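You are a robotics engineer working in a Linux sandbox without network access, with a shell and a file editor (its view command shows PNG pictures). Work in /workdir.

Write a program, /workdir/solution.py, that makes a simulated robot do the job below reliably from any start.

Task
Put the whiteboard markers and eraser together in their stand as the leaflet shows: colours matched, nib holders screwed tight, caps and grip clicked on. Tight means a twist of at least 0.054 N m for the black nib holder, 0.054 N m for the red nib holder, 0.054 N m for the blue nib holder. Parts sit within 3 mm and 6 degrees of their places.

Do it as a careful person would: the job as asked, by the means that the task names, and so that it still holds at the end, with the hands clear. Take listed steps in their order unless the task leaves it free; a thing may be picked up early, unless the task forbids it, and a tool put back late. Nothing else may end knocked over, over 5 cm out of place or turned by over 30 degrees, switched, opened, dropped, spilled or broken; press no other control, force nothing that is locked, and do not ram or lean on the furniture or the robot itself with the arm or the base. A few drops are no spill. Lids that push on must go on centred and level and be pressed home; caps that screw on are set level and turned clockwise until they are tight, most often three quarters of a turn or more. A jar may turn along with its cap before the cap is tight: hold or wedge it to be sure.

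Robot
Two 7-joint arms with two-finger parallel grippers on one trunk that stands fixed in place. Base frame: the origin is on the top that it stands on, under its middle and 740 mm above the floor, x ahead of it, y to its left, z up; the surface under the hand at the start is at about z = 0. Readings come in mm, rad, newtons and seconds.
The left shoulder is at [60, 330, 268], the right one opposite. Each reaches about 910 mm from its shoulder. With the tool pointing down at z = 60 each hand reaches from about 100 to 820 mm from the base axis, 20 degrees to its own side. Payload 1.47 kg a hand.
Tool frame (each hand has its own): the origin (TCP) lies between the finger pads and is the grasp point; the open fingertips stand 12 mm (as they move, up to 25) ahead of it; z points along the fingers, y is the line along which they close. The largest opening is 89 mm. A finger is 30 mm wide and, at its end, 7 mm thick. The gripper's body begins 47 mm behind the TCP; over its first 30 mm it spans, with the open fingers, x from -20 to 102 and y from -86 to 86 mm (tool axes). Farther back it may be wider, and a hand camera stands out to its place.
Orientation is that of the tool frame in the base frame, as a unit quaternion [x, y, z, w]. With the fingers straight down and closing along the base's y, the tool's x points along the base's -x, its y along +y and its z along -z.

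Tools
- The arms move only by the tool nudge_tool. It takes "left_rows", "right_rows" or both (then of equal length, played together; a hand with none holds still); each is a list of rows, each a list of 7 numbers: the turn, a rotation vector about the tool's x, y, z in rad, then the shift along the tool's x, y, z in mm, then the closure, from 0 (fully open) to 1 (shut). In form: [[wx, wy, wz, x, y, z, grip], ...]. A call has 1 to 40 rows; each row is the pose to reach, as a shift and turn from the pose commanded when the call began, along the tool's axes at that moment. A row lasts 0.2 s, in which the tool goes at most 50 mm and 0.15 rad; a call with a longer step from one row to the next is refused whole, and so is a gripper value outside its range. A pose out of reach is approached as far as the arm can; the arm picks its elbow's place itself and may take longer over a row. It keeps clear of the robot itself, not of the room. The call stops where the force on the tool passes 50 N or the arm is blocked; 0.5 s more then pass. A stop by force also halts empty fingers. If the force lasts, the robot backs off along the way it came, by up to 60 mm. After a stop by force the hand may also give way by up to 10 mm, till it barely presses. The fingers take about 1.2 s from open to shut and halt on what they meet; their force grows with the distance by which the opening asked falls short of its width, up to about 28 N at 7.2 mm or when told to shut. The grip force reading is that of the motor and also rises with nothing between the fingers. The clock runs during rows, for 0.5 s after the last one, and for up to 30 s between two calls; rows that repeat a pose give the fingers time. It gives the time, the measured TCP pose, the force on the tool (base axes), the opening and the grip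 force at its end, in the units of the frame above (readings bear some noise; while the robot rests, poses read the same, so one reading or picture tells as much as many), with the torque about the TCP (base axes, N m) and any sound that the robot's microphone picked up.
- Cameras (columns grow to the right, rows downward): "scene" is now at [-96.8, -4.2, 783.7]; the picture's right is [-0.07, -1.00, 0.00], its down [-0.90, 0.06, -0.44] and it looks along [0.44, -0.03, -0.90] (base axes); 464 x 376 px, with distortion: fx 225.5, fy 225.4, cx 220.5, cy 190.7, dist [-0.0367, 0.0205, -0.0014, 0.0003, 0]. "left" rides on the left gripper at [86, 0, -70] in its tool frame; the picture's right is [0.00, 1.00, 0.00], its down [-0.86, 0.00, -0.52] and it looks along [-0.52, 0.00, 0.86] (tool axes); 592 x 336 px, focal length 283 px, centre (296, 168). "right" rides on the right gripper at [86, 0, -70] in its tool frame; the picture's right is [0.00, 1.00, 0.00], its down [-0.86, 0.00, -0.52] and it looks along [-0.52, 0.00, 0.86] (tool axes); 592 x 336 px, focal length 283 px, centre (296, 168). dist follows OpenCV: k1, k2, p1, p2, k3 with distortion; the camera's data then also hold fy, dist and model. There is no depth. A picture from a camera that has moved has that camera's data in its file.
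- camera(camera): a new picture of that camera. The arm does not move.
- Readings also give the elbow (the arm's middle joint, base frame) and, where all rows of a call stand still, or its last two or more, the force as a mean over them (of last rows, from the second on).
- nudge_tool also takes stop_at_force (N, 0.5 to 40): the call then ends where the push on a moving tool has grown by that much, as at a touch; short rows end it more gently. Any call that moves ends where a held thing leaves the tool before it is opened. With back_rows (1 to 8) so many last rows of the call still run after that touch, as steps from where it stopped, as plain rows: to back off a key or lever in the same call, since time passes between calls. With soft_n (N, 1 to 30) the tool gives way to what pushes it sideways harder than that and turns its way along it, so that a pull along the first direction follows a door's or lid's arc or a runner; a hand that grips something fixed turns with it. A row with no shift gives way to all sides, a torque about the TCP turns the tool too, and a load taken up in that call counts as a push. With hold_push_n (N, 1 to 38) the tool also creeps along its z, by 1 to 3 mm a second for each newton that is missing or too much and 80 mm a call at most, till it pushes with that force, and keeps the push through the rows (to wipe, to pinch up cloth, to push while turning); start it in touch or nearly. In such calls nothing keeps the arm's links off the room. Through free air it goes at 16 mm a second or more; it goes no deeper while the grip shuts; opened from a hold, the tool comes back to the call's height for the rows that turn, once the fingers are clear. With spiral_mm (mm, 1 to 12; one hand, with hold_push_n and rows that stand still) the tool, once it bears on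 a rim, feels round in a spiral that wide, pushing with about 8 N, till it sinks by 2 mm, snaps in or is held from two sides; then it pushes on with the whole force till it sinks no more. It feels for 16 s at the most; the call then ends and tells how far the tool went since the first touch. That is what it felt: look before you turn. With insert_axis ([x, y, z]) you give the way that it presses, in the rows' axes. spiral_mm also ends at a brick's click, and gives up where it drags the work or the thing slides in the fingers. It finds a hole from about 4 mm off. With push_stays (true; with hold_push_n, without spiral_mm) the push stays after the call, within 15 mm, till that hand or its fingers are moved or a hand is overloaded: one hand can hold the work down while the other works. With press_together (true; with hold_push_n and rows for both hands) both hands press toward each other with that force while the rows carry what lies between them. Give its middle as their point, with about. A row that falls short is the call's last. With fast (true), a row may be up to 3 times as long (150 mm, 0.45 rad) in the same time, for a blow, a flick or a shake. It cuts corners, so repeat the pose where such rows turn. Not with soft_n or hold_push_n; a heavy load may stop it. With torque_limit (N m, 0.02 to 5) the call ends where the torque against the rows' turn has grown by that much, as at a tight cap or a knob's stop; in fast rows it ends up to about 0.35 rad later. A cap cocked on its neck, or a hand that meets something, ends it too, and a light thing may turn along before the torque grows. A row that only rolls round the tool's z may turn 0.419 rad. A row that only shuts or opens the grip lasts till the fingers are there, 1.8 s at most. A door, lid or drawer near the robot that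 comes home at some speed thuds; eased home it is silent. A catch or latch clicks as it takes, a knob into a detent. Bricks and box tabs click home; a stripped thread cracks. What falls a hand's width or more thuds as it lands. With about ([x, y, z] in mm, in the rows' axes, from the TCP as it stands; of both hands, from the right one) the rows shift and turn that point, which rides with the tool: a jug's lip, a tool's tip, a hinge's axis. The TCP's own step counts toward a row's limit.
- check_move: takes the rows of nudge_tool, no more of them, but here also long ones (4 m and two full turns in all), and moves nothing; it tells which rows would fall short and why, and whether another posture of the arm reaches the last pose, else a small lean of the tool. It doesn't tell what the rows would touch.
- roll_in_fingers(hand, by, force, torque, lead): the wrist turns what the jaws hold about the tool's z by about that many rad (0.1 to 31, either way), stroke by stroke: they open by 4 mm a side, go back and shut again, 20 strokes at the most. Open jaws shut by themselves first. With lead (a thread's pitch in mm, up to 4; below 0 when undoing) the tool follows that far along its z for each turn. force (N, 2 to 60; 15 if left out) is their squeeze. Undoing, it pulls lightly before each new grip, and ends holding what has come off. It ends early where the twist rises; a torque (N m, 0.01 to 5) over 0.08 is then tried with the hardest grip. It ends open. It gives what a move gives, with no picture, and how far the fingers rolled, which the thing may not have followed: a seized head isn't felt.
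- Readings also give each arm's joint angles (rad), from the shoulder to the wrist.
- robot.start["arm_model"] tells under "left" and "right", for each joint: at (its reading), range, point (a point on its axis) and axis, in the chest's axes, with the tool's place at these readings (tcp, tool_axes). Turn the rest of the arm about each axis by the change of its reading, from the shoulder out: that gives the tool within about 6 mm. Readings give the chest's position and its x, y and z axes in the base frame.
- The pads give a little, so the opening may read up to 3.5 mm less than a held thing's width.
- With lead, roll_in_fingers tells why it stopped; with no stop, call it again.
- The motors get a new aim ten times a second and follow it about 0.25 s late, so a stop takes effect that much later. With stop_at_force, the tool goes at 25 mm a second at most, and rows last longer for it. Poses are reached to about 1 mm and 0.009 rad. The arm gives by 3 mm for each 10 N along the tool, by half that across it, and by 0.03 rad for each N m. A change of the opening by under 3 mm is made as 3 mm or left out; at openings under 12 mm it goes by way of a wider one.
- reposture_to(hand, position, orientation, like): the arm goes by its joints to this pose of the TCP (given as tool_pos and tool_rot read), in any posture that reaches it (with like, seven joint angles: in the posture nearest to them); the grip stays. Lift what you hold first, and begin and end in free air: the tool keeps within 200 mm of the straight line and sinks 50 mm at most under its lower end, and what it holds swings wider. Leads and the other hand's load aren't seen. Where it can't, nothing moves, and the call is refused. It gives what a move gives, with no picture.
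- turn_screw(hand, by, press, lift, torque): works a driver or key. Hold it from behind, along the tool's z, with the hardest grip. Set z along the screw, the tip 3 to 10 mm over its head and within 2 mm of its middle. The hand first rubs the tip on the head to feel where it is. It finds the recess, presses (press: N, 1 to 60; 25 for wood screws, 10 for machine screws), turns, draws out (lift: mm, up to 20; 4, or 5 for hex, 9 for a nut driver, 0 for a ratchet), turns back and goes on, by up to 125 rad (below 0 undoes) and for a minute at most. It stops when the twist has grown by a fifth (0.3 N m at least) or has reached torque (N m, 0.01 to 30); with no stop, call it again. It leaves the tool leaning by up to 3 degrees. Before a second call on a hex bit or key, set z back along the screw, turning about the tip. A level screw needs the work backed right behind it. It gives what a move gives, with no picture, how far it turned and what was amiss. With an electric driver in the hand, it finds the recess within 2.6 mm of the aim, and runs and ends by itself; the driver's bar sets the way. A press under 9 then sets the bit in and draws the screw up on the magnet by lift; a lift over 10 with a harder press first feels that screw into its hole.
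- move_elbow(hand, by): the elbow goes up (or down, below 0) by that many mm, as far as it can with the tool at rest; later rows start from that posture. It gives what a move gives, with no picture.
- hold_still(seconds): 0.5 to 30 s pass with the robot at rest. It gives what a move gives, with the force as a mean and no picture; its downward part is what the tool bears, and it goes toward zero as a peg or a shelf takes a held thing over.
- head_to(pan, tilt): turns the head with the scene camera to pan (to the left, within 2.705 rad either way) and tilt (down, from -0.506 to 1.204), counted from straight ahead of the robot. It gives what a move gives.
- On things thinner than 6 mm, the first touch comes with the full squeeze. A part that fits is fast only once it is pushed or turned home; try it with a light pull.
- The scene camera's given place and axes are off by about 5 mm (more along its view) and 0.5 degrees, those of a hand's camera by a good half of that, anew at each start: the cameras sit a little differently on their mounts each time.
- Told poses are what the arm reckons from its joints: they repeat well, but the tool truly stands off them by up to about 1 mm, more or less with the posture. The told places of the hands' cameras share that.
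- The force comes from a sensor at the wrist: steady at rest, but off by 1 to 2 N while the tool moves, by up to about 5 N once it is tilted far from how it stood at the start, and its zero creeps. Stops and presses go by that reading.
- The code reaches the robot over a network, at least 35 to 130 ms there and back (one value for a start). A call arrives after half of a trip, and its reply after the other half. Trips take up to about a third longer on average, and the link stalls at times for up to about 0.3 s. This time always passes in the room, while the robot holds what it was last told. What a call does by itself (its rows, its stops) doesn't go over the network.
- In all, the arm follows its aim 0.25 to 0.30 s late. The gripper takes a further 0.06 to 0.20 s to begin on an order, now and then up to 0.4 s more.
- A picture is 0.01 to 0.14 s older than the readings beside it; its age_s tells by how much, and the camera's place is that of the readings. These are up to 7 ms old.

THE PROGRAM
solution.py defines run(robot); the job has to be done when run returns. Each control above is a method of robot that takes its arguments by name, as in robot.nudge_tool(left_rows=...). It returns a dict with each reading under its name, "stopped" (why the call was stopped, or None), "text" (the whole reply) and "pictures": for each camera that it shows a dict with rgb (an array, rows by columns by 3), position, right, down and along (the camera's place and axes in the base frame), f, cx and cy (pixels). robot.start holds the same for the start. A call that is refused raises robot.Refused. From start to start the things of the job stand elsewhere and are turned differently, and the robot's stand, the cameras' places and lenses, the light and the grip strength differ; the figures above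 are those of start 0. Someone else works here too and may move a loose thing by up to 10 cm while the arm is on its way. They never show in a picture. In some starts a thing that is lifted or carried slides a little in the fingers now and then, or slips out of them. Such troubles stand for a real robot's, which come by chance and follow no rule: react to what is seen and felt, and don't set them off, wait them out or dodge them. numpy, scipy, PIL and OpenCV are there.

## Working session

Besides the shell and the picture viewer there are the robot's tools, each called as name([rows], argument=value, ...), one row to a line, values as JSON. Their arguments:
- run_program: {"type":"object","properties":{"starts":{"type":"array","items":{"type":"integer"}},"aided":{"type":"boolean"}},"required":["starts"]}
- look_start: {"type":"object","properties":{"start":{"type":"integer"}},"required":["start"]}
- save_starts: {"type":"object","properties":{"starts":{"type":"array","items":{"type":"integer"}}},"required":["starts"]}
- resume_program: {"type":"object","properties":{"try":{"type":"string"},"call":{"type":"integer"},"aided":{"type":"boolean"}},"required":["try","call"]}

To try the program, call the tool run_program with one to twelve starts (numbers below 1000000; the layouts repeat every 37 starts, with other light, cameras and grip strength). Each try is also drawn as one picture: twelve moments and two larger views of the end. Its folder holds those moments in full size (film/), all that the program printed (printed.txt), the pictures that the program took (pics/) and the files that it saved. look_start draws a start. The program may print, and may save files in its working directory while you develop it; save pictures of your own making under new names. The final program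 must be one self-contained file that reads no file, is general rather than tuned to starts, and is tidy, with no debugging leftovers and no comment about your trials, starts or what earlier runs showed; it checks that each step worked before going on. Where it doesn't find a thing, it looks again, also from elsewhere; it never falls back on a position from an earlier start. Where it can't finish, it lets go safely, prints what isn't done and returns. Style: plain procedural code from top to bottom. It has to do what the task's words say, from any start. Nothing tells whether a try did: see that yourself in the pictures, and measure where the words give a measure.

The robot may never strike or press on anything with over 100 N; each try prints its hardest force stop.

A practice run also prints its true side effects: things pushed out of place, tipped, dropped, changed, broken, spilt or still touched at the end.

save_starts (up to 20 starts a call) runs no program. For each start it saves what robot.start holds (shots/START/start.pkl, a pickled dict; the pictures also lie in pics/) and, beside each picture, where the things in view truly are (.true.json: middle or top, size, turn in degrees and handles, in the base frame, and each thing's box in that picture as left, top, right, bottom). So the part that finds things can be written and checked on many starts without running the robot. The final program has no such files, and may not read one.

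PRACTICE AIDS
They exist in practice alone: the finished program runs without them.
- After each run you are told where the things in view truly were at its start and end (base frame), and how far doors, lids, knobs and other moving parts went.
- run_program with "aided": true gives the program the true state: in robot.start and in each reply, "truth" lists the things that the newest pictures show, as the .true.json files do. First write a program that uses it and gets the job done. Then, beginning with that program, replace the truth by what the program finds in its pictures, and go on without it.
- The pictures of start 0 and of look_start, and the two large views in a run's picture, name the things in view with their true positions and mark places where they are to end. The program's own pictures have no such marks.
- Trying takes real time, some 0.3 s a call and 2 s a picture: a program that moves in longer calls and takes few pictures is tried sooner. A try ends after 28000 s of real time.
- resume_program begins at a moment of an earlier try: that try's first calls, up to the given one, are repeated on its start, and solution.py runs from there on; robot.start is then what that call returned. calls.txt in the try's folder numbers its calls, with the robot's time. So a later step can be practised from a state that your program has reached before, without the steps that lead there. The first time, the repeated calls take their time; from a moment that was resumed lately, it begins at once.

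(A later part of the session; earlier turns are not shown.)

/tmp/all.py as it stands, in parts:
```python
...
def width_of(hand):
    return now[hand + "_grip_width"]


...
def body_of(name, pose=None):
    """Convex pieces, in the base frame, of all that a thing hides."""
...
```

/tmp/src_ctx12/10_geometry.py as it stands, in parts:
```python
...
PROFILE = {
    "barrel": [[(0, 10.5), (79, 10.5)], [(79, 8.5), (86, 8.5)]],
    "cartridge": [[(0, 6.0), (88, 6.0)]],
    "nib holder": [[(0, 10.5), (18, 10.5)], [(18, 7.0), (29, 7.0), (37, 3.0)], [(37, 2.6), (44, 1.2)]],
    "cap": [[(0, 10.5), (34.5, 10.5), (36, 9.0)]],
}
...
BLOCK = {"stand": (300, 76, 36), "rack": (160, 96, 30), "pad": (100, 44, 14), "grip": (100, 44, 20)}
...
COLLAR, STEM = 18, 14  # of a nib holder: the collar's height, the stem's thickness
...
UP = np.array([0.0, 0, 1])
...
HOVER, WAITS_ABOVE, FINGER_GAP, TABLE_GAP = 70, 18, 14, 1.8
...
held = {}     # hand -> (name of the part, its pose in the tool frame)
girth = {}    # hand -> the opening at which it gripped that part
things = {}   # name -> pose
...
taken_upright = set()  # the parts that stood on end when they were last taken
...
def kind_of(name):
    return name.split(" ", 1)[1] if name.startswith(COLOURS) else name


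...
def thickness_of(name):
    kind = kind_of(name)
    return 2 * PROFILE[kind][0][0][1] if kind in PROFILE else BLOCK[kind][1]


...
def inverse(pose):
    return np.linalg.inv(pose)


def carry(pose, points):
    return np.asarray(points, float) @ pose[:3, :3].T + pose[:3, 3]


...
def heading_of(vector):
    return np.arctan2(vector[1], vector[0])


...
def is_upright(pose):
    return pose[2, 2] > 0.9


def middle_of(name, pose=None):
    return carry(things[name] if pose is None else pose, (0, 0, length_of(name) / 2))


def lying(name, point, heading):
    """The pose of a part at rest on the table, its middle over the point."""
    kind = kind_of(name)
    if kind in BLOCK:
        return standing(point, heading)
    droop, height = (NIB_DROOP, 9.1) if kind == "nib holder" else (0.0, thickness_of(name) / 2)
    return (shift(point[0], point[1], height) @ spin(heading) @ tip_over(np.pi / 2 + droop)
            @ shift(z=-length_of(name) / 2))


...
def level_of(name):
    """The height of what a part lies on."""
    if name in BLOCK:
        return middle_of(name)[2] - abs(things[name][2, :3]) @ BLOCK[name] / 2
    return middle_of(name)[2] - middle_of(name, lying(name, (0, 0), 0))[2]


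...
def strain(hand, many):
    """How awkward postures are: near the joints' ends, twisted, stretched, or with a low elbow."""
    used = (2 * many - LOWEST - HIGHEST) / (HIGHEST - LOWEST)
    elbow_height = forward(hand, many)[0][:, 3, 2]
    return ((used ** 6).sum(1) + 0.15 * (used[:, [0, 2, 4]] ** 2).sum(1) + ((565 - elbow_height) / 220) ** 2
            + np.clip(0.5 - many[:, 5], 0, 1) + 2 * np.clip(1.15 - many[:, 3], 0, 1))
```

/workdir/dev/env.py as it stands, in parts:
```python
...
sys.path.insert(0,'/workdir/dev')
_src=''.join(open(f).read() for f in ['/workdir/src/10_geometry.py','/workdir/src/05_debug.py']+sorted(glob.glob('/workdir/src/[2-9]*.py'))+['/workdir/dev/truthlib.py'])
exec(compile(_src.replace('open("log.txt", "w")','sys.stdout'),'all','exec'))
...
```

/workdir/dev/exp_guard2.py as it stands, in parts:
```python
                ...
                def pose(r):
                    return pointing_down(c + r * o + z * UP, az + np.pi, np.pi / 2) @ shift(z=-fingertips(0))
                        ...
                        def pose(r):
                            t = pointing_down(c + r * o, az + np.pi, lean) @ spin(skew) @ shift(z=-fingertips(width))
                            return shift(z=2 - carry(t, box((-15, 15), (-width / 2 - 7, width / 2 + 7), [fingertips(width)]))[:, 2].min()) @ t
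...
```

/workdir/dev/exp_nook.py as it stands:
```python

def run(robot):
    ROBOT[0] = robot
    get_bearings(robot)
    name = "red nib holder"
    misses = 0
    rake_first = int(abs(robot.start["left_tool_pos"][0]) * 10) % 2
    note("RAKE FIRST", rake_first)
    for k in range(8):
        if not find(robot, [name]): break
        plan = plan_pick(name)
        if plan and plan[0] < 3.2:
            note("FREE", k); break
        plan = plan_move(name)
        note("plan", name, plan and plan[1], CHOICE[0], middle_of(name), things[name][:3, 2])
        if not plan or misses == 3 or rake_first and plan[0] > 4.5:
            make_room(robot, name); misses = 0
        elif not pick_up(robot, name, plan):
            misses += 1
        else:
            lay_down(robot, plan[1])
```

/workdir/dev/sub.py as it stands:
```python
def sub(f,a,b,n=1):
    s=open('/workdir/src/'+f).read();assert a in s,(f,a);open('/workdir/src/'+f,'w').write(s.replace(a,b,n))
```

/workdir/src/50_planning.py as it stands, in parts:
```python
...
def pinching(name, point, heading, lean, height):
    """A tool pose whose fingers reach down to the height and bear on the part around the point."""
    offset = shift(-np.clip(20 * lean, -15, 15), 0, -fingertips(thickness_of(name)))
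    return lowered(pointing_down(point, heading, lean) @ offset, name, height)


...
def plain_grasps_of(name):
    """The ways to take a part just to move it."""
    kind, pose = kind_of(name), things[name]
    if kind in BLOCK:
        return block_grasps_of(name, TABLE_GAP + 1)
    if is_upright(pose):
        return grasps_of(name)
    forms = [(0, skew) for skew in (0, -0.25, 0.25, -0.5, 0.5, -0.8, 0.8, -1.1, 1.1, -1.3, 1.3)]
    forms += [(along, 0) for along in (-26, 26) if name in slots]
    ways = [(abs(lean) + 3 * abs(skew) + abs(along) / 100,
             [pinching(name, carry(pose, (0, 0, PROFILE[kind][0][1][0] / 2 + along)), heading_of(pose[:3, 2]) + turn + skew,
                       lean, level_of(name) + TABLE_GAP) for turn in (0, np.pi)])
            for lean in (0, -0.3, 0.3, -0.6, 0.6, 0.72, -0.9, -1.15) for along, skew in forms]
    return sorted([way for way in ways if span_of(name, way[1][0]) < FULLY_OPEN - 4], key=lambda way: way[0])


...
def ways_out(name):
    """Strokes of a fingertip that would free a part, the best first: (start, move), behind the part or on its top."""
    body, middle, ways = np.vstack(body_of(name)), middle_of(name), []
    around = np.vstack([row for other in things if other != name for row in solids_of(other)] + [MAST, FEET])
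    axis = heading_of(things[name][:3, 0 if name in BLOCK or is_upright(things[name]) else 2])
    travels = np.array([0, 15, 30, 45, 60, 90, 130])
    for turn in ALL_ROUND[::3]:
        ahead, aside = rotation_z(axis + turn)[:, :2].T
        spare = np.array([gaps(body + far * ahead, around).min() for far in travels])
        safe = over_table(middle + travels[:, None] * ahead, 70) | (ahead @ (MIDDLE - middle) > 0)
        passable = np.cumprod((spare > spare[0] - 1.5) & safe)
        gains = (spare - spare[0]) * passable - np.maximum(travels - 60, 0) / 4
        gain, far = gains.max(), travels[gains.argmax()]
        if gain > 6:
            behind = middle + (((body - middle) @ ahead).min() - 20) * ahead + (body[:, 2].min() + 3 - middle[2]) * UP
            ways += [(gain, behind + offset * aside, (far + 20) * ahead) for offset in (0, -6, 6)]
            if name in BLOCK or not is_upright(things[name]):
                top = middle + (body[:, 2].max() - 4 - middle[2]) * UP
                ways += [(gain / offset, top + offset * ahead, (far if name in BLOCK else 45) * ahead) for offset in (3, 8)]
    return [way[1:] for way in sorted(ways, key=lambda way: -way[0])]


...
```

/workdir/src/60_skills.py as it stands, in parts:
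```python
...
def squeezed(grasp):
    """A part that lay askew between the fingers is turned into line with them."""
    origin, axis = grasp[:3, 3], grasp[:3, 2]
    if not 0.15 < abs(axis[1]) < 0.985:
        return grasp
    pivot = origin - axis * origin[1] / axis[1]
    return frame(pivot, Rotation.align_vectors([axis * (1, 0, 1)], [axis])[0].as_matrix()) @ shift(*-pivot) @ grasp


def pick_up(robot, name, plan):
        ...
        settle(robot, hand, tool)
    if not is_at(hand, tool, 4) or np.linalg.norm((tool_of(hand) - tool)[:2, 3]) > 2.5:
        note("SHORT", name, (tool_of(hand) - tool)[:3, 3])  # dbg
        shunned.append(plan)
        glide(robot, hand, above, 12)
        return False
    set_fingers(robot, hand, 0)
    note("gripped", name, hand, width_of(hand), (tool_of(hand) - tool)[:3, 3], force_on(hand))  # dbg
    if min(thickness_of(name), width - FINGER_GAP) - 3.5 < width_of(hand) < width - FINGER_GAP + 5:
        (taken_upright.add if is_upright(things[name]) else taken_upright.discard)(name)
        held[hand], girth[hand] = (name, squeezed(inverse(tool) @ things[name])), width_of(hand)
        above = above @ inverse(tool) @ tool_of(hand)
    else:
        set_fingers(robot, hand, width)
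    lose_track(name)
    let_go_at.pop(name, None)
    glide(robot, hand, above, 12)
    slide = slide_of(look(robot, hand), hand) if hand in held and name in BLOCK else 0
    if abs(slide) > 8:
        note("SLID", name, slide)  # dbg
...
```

```bash
cd /workdir; for s in 442 479 516 553 590 627; do echo "== $s"; awk '/RAKE FIRST/{f=1} f' runs/053_start$s/log.txt | grep -v "hold \|follow\|picture\|noted\|refused\|tracked\|find " | sed 's/np.float64//g; s/  */ /g' | cut -c1-150 | head -24; done
```

```text
== 442
 41.4 RAKE FIRST 1
 41.4 plan red nib holder right (4.62, (1.3), (1.3)) [ 50.56 -240.41 9.1 ] [ 0.96 0.07 -0.26]
 67.8 rake red nib holder [-0.62 0.77 -0.03] [ 0.2 -0.2 0.7] [-3.4 44.87 0. ] [-0.53 -0.65 -0.54]
 70.2 raked red nib holder [-0.42 0.6 -0.43] [ 0.1 -0.1 0.7]
 90.9 plan red nib holder right (4.8, (1.09), (1.09)) [ 49.59 -243.02 9.1 ] [ 0.96 0.07 -0.26]
 106.2 rake red nib holder [ 0.19 -0.21 0.35] [-0.3 0.4 -0.1] [-3.17 44.89 0. ] [-0.47 -0.44 -0.76]
 108.8 raked red nib holder [0.06 0.2 1.15] [-0.1 0.5 -0.1]
 115.3 plan red nib holder right (4.8, (1.08), (1.08)) [ 49.7 -242.57 9.1 ] [ 0.96 0.06 -0.26]
 129.0 rake red nib holder [-0.15 -0.14 0.25] [-0.3 0.3 0. ] [-2.92 44.91 0. ] [-0.49 -0.42 -0.76]
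 131.6 raked red nib holder [0.17 0.46 0.35] [-0.6 0.3 -0.1]
 138.9 plan red nib holder right (4.8, (1.29), (1.29)) [ 49.81 -242.72 9.1 ] [ 0.96 0.07 -0.26]
 157.2 off the way right None [ 0.52 -0.61 0.77 2.96 0.49 1.44 -0.14] [-0.11 -0.39 0.54 2.46 0.36 1.53 -0.69]
 158.4 off the way right None [ 0.52 -0.61 0.77 2.96 0.49 1.44 -0.14] [ 0.22 -0.49 0.64 2.71 0.42 1.48 -0.41]
 158.4 off the way right None [ 0.52 -0.61 0.77 2.96 0.49 1.44 -0.14] [ 0.22 -0.49 0.64 2.71 0.42 1.48 -0.41]
 159.5 off the way right None [ 0.52 -0.61 0.77 2.96 0.49 1.44 -0.14] [ 0.35 -0.56 0.73 2.83 0.47 1.47 -0.29]
 159.5 not arrived right [ 0.52 -0.61 0.77 2.96 0.49 1.44 -0.14] [ 0.35 -0.56 0.73 2.83 0.47 1.47 -0.29]
 159.5 plan red nib holder right (4.8, (1.29), (1.29)) [ 49.81 -242.72 9.1 ] [ 0.96 0.07 -0.26]
 163.3 off the way right None [ 1.1 -0.44 0.32 2.94 0.23 1.33 0. ] [ 0.36 -0.39 0.58 2.46 0.57 1.59 -0.48]
 165.3 off the way right None [ 1.1 -0.44 0.32 2.94 0.23 1.33 0. ] [ 0.73 -0.41 0.44 2.7 0.4 1.46 -0.24]
 166.4 off the way right None [ 1.1 -0.44 0.32 2.94 0.23 1.33 0. ] [ 0.91 -0.42 0.39 2.82 0.32 1.4 -0.12]
 166.4 off the way right None [ 1.1 -0.44 0.32 2.94 0.23 1.33 0. ] [ 0.91 -0.42 0.39 2.82 0.32 1.4 -0.12]
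 166.4 not arrived right [ 1.1 -0.44 0.32 2.94 0.23 1.33 0. ] [ 0.91 -0.42 0.39 2.82 0.32 1.4 -0.12]
 166.4 plan red nib holder right (4.8, (1.31), (1.31)) [ 49.81 -242.72 9.1 ] [ 0.96 0.07 -0.26]
 166.4 off the way right None [ 1.02 -0.49 0.71 2.92 0.26 1.35 -0.24] [ 0.91 -0.42 0.39 2.82 0.32 1.4 -0.12]
== 479
 56.3 RAKE FIRST 0
 56.3 plan red nib holder right (4.62, (0.76), (0.76)) [ 24.52 -239.83 9.1 ] [-0.96 0.04 -0.26]
 64.3 moved red nib holder [ 45.75 -240.81 14.79] [ 28.05 -243.83 14.79]
 64.3 plan red nib holder right (4.62, (0.76), (0.76)) [ 49.25 -242.39 9.1 ] [ 0.96 0.07 -0.26]
 68.9 SHORT red nib holder [-0.71 0.34 68.49]
 69.8 plan red nib holder right (4.62, (2.02), (2.02)) [ 49.64 -242.53 9.1 ] [ 0.96 0.06 -0.26]
 87.2 SHORT red nib holder [-0.08 0.52 66.99]
 88.1 plan red nib holder right (4.8, (1.41), (1.41)) [ 49.06 -242.28 9.1 ] [ 0.96 0.07 -0.26]
 100.2 off the way right None [ 0.64 -0.56 0.64 2.96 0.43 1.4 -0.07] [ 0.74 -0.49 0.21 2.26 0.09 2.06 -0. ]
 101.6 off the way right None [ 0.64 -0.56 0.64 2.96 0.43 1.4 -0.07] [ 0.69 -0.52 0.42 2.61 0.26 1.73 -0.03]
 101.6 off the way right None [ 0.64 -0.56 0.64 2.96 0.43 1.4 -0.07] [ 0.69 -0.52 0.42 2.61 0.26 1.73 -0.03]
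 102.8 off the way right None [ 0.64 -0.56 0.64 2.96 0.43 1.4 -0.07] [ 0.67 -0.53 0.52 2.79 0.34 1.57 -0.05]
 102.8 not arrived right [ 0.64 -0.56 0.64 2.96 0.43 1.4 -0.07] [ 0.67 -0.53 0.52 2.79 0.34 1.57 -0.05]
 102.8 plan red nib holder right (4.8, (1.31), (1.31)) [ 49.06 -242.28 9.1 ] [ 0.96 0.07 -0.26]
 120.9 gripped red nib holder right 37.1 [0.38 0.3 0.02] [-0.6 0.5 2.7]
 122.7 LAST RESORT red nib holder [ 51.5 -176.9 73.2]
 142.4 FREE 5
== 516
 77.0 RAKE FIRST 1
 77.0 plan red nib holder right (4.8, (1.32), (1.32)) [ 53.11 -241.27 9.1 ] [ 0.96 0.07 -0.26]
 106.3 rake red nib holder [0.65 0.81 0.07] [-0.7 -1.4 1.5] [-3.32 44.88 0. ] [-0.59 -0.6 -0.54]
 108.8 raked red nib holder [ 0.67 0.63 -0.53] [-1. -1.5 1.6]
 130.3 plan red nib holder right (4.8, (1.24), (1.24)) [ 52.46 -240.73 9.1 ] [ 0.96 0.09 -0.26]
 156.6 rake red nib holder [-0.19 -0.05 0.07] [-1.1 -1.4 1.7] [-4.12 44.81 0. ] [-0.56 -0.63 -0.54]
 159.2 raked red nib holder [ 0.02 -0.16 -0.03] [-1. -1.3 1.5]
 175.7 plan red nib holder right (4.8, (1.24), (1.24)) [ 52.76 -240.89 9.1 ] [ 0.96 0.09 -0.26]
 200.4 rake red nib holder [-0.13 0.52 0.57] [-0.9 -1.2 1.2] [-4.31 44.79 0. ] [-0.41 -0.74 -0.54]
 202.8 raked red nib holder [0.08 0.73 0.37] [-1.1 -1.2 1.2]
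 227.0 plan red nib holder right (4.8, (1.4), (1.4)) [ 51.8 -241.18 9.1 ] [ 0.96 0.09 -0.26]
 254.8 rake red nib holder [-0.22 0.44 0.47] [-0.9 -1.3 1.3] [-4. 44.82 0. ] [-0.6 -0.59 -0.54]
 257.2 raked red nib holder [-0.42 0.42 0.07] [-1.1 -1.6 1.5]
 275.6 plan red nib holder right (4.8, (1.39), (1.39)) [ 52.13 -240.74 9.1 ] [ 0.96 0.08 -0.26]
 297.1 rake red nib holder [ 0.13 0.97 -0.03] [-1. -1.4 1.5] [-3.93 44.83 0. ] [-0.64 -0.55 -0.54]
 299.4 raked red nib holder [0.96 0.54 0.27] [-0.9 -1.4 1.4]
 318.3 plan red nib holder right (4.8, (1.24), (1.24)) [ 52.3 -241.23 9.1 ] [ 0.96 0.08 -0.26]
 342.4 rake red nib holder [-0.44 0.39 -1.03] [-0.8 -1.3 1.4] [-3.5 44.86 0. ] [-0.7 -0.47 -0.54]
 344.8 raked red nib holder [ 0.26 0.33 -0.23] [-0.8 -1.4 1.5]
 363.1 plan red nib holder right (4.8, (1.25), (1.25)) [ 52.23 -241.86 9.1 ] [ 0.96 0.09 -0.26]
 388.6 rake red nib holder [0.14 0.47 0.97] [-0.8 -1.3 1.5] [-4.23 44.8 0. ] [-0.56 -0.62 -0.54]
 391.1 raked red nib holder [0.57 0.67 0.67] [-0.8 -1.5 1.3]
 410.5 plan red nib holder right (4.8, (1.24), (1.24)) [ 53.14 -241.46 9.1 ] [ 0.96 0.08 -0.26]
 434.3 rake red nib holder [-0.11 0.47 0.17] [-0.6 -1.4 1.4] [-3.9 44.83 0. ] [-0.61 -0.58 -0.54]
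== 553
 38.0 RAKE FIRST 0
 38.0 plan red nib holder right (4.8, (1.27), (1.27)) [ 53.6 -242.14 9.1 ] [ 0.96 0.06 -0.26]
 70.0 gripped red nib holder right 14.1 [-1.28 2.82 0.92] [-1.9 4.4 2.5]
 90.5 plan red nib holder None (4.8, (1.27), (1.27)) [ 36.29 -247.24 9.1 ] [ 0.25 0.93 -0.26]
 109.9 off the way right None [-0.52 0.67 1.56 2.79 -0.28 1.41 -2.48] [-0.78 0.42 0.75 2. 0.32 1.73 -2.09]
 111.4 off the way right None [-0.52 0.67 1.56 2.79 -0.28 1.41 -2.48] [-0.65 0.55 1.16 2.39 0.01 1.58 -2.28]
 118.1 rake red nib holder [0.13 0.32 0.37] [ 1.6 -0.5 0.4] [-22.3 39.09 0. ] [-0.49 -0.68 -0.54]
 120.5 raked red nib holder [0.42 0.43 0.17] [ 1.6 -0.4 0.7]
 136.2 plan red nib holder None (4.8, (1.27), (1.27)) [ 36.73 -246.55 9.1 ] [ 0.26 0.93 -0.26]
 150.9 off the way right None [-0.42 0.68 1.54 2.76 -0.31 1.44 -2.48] [-1.03 0.36 0.95 2.04 -0.18 1.53 -2.28]
 152.2 off the way right None [-0.42 0.68 1.54 2.76 -0.31 1.44 -2.48] [-0.73 0.52 1.25 2.4 -0.24 1.49 -2.38]
 153.4 off the way right None [-0.42 0.68 1.54 2.76 -0.31 1.44 -2.48] [-0.58 0.59 1.4 2.59 -0.27 1.46 -2.44]
 153.4 off the way right None [-0.42 0.68 1.54 2.76 -0.31 1.44 -2.48] [-0.58 0.59 1.4 2.59 -0.27 1.46 -2.44]
 153.4 not arrived right [-0.42 0.68 1.54 2.76 -0.31 1.44 -2.48] [-0.58 0.59 1.4 2.59 -0.27 1.46 -2.44]
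 153.4 plan red nib holder None (4.8, (1.27), (1.27)) [ 36.73 -246.55 9.1 ] [ 0.26 0.93 -0.26]
 167.6 rake red nib holder [ 0.61 0.22 -0.73] [ 1.6 -0.1 0.4] [-21.91 39.31 0. ] [-0.58 -0.61 -0.54]
 170.2 raked red nib holder [ 0.32 0.61 -0.73] [ 1.4 -0.2 0.7]
 188.3 plan red nib holder None (4.8, (1.27), (1.27)) [ 36.65 -247.08 9.1 ] [ 0.23 0.94 -0.26]
 202.5 rake red nib holder [0.3 0.21 0.37] [ 0.3 -1.3 0.2] [-23.39 38.44 0. ] [-0.66 -0.52 -0.54]
 204.9 raked red nib holder [0.29 0.27 0.67] [ 0.5 -0.7 0.1]
 217.2 plan red nib holder None (4.8, (1.27), (1.27)) [ 36.52 -247.17 9.1 ] [ 0.24 0.94 -0.26]
 232.9 no way right [-1.3 0.1 0.11 1.55 -0.01 1.35 -2.05] [ 0.99 -0.68 1.6 2.77 0.31 1.44 2.48]
 232.9 not arrived right [ 0.99 -0.68 1.6 2.77 0.31 1.44 2.48] [-1.3 0.1 0.11 1.55 -0.01 1.35 -2.05]
 232.9 plan red nib holder None (4.8, (1.27), (1.27)) [ 36.52 -247.17 9.1 ] [ 0.24 0.94 -0.26]
== 590
 144.4 RAKE FIRST 0
 144.4 plan red nib holder right (4.8, (1.27), (1.27)) [ 52.25 -242.21 9.1 ] [ 0.96 0.07 -0.26]
 169.6 gripped red nib holder right 38.1 [-0.25 -0.43 -0.28] [-0.3 0. 0.1]
 171.4 LAST RESORT red nib holder [ 51.4 -181.5 73.1]
 196.0 FREE 1
== 627
 59.0 RAKE FIRST 0
 59.0 plan red nib holder right (4.62, (0.96), (0.96)) [ 49.71 -240.45 9.1 ] [ 0.96 0.08 -0.26]
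 81.8 SHORT red nib holder [ 0.17 -0.03 70.09]
 82.7 plan red nib holder right (4.8, (1.31), (1.31)) [ 50.86 -243.54 9.1 ] [ 0.96 0.1 -0.26]
 84.3 no way right [ 1.36 -0.51 0.58 2.9 0.17 1.41 -0.25] [-0. 0.67 1.44 2.59 -0.4 1.47 -2.55]
 84.3 not arrived right [-0. 0.67 1.44 2.59 -0.4 1.47 -2.55] [ 1.36 -0.51 0.58 2.9 0.17 1.41 -0.25]
 84.3 plan red nib holder right (4.8, (2.08), (2.08)) [ 50.86 -243.54 9.1 ] [ 0.96 0.1 -0.26]
 106.0 gripped red nib holder right 14.0 [-0.85 2.59 0.72] [-2.5 4. 2.3]
 110.0 no way right [-0.14 -0.72 1.69 2.57 0.56 1.59 2.64] [-2.1 0.1 0. 1.55 0. 1.35 2.64]
 110.0 no way right [-0.14 -0.72 1.69 2.57 0.56 1.59 2.64] [-2.6 0.1 0. 1.55 0. 1.35 2.64]
 110.0 no way right [-0.14 -0.72 1.69 2.57 0.56 1.59 2.64] [-2.9 0.1 0. 1.55 0. 1.35 2.64]
 110.0 no way right [-0.14 -0.72 1.69 2.57 0.56 1.59 2.64] [-2.1 0.1 0. 1.55 0. 1.35 2.64]
 110.0 no way right [-0.14 -0.72 1.69 2.57 0.56 1.59 2.64] [-2.6 0.1 0. 1.55 0. 1.35 2.64]
 110.0 no way right [-0.14 -0.72 1.69 2.57 0.56 1.59 2.64] [-2.9 0.1 0. 1.55 0. 1.35 2.64]
 110.0 off the way left None [ 1.16 0.33 0.28 1.84 -0.12 0.98 1.71] [ 1.09 0.52 0.16 1.26 -0.09 1.37 1.79]
 131.4 off the way left None [ 1.16 0.33 0.28 1.84 -0.12 0.98 1.71] [ 1.13 0.42 0.21 1.56 -0.1 1.17 1.75]
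 131.4 off the way left None [ 1.16 0.33 0.28 1.84 -0.12 0.98 1.71] [ 1.13 0.42 0.21 1.56 -0.1 1.17 1.75]
 132.6 off the way left None [ 1.16 0.33 0.28 1.84 -0.12 0.98 1.71] [ 1.15 0.38 0.24 1.7 -0.11 1.07 1.73]
 132.6 not arrived left [ 1.16 0.33 0.28 1.84 -0.12 0.98 1.71] [ 1.15 0.38 0.24 1.7 -0.11 1.07 1.73]
 132.6 no way right [-0.14 -0.72 1.7 2.57 0.56 1.59 2.64] [-1.6 0.1 0. 1.55 0. 1.35 2.64]
 132.6 no way right [-0.14 -0.72 1.7 2.57 0.56 1.59 2.64] [-1.6 -0.25 0. 1.55 0. 1.7 2.64]
 132.6 no way right [-0.14 -0.72 1.7 2.57 0.56 1.59 2.64] [-2.1 0.1 0. 1.55 0. 1.35 2.64]
 158.2 plan red nib holder None (4.8, (2.08), (2.08)) [ 34.07 -244.61 9.1 ] [ 0.2 0.94 -0.26]
 180.8 off the way right None [ 0.87 -0.54 0.67 2.94 0.41 1.39 -0.1 ] [ 0.25 -0.38 0.51 2.57 0.11 1.5 0.66]
```

```bash
cd /workdir; grep -h " stroke " runs/04[5-6]_*/log.txt runs/05[01]_*/log.txt runs/039*/log.txt| python3 -c "
import sys,re,numpy as np
v=np.array([[float(x) for x in re.findall(r'\[([^\]]*)\]',l)[1].split()] for l in sys.stdin]); print(len(v),np.percentile(v[:,3],[50,90,97,99,100]))"
cat > /tmp/e.py <<'E'
exec(open('/workdir/dev/sub.py').read())
sub('10_geometry.py','''near the joints' ends, twisted, stretched, or with a low elbow."""''','''near the joints' ends, twisted, stretched, folded, or with a low elbow."""''')
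sub('10_geometry.py','''+ 2 * np.clip(1.15 - many[:, 3], 0, 1))''','''+ 2 * np.clip(1.15 - many[:, 3], 0, 1) + 6 * np.clip(many[:, 3] - 2.7, 0, 1))''')
sub('10_geometry.py','''def lying(name, point, heading):''','''def waist_of(name):
    """The middle of a part's thickest piece."""
    return middle_of(name) if name in BLOCK else carry(things[name], (0, 0, PROFILE[kind_of(name)][0][1][0] / 2))


def lying(name, point, heading):''')
sub('50_planning.py','''[pinching(name, carry(pose, (0, 0, PROFILE[kind][0][1][0] / 2 + along)), heading_of(pose[:3, 2]) + turn + skew,
                       lean, level_of(name) + TABLE_GAP) for turn in (0, np.pi)])''','''[pinching(name, waist_of(name) + along * pose[:3, 2], heading_of(pose[:3, 2]) + turn + skew,
                       lean, level_of(name) + TABLE_GAP) for turn in (0, np.pi)])''')
sub('50_planning.py','''body, middle, ways = np.vstack(body_of(name)), middle_of(name), []''','''body, middle, ways = np.vstack(body_of(name)), waist_of(name), []''')
sub('50_planning.py','''top = middle + (body[:, 2].max() - 4 - middle[2]) * UP''','''top = middle + (min(body[:, 2].max() - middle[2], thickness_of(name) / 2) - 4) * UP''')
sub('60_skills.py','''    if min(thickness_of(name), width - FINGER_GAP) - 3.5 < width_of(hand) < width - FINGER_GAP + 5:
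        (taken_upright.add if is_upright(things[name]) else taken_upright.discard)(name)
        held[hand], girth[hand] = (name, squeezed(inverse(tool) @ things[name])), width_of(hand)
''','''    grasp = inverse(tool) @ things[name]
    askew = 0.15 < abs(grasp[1, 2]) < 0.985
    thinnest = STEM if askew and kind_of(name) == "nib holder" else min(thickness_of(name), width - FINGER_GAP)
    if thinnest - 3.5 < width_of(hand) < width - FINGER_GAP + 5:
        (taken_upright.add if is_upright(things[name]) else taken_upright.discard)(name)
        grasp = squeezed(grasp) if askew and width_of(hand) < thickness_of(name) + 4 else grasp
        held[hand], girth[hand] = (name, grasp), width_of(hand)
''')
sub('60_skills.py','''    if not 0.15 < abs(axis[1]) < 0.985:
        return grasp
''','')
E
python3 /tmp/e.py; grep -n "def body_of" -A12 src/*.py; grep -n "squeezed" src/*.py; (python3 dev/t_plan.py "range(0,18)" > /tmp/p1.txt 2>&1 &) ; python3 dev/t_plan.py "range(18,37)" > /tmp/p2.txt 2>&1; sleep 20; cat /tmp/p1.txt /tmp/p2.txt | sed 's/ -> [0-9.]* [0-9]*s//g' | cut -c1-220
```

```text
906 [2.09 2.69 2.96 3.01 3.08]
src/40_vision.py:172:def body_of(name, pose=None):
src/40_vision.py-173-    """Convex pieces, in the base frame, of all that a thing hides."""
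src/40_vision.py-174-    kind, pose = kind_of(name), things[name] if pose is None else pose
src/40_vision.py-175-    if kind in BLOCK:
src/40_vision.py-176-        length, width, height = BLOCK[kind]
src/40_vision.py-177-        pieces = [box((-length / 2, length / 2), (-width / 2, width / 2), (0, height))]
src/40_vision.py-178-    elif kind == "leaflet":
src/40_vision.py-179-        pieces = [np.vstack([shape_of(name)[0][1][0], box([LEAFLET_FOOT], (-210, 210), [0])])]
src/40_vision.py-180-    else:
src/40_vision.py-181-        pieces = [rings(piece) for piece in PROFILE[kind]]
src/40_vision.py-182-    return [carry(pose, piece) for piece in pieces]
src/40_vision.py-183-
src/40_vision.py-184-
src/60_skills.py:126:def squeezed(grasp):
src/60_skills.py:166:        grasp = squeezed(grasp) if askew and width_of(hand) < thickness_of(name) + 4 else grasp
0 *blue nib holder(move r 0.0 0.6) 28s
1 *black nib holder(move l 0.0 0.6) [NOSCREW True] *red nib holder(move l 0.6 0.7) [NOSCREW True] *black cap(move r 0.3 0.6) *red cap(move l 0.8 0.8) *blue cap(move l 0.3 0.8) 37s
2 black nib holder:r0.0/3.6 24s
3 [NOSCREW True] *red nib holder(move l 0.0 0.5) *black cap(move r 0.0 0.6) 31s
4  25s
5 blue nib holder:l0.6/2.8 18s
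6 *black nib holder(move l 0.3 0.5) red cap:l2.0/1.2 25s
7 blue barrel:l1.5/1.9 *red nib holder(move l 0.0 0.4) 26s
8 blue barrel:l2.5/1.9 *blue nib holder(move l 0.0 0.7) *black cap(move l 0.0 0.5) 19s
9 red cap:r1.0/3.8 27s
10 *blue nib holder(move l 0.0 0.5) 26s
11 grip:l0.5/3.3 26s
12 blue cap:l1.0/2.5 30s
13 black nib holder:r0.8/2.3 *blue nib holder(move l 0.0 1.4) *red cap(move l 0.3 0.7) *blue cap(move r 1.1 1.0) 32s
14 *black cap(move r 0.0 0.5) 22s
15 *black nib holder(move r 0.0 0.6) *blue cap(move l 0.3 0.6) 34s
16  16s
17 *red nib holder(move l 0.3 0.8) *blue nib holder(move l 0.8 1.0) 32s
18  27s
19 black cap:l1.0/2.6 14s
20 *red cap(move r 0.3 0.7) 25s
21  26s
22  29s
23 *red nib holder(move l 0.0 0.7) blue nib holder:r0.8/3.2 black cap:r1.0/3.4 23s
24 pad:r0.0/4.6 21s
25 red barrel:l0.9/2.3 29s
26 *blue cap(move r 0.7 0.7) 20s
27 *red nib holder(move l 0.0 0.5) 34s
28 *red nib holder(move l 0.0 0.5) 32s
29  21s
30 pad:r1.2/3.0 27s
31  19s
32 *black nib holder(move l 0.0 0.7) 26s
33 grip:l0.8/3.6 25s
34 *blue nib holder(move r 0.8 0.5) black cap:r1.0/3.2 *red cap(move r 2.4 1.2) 35s
35 *red nib holder(move r 4.8 1.4) *red cap(move r 0.3 0.5) 28s
36 red nib holder:l0.2/3.1 red cap:r1.0/2.6 23s
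```

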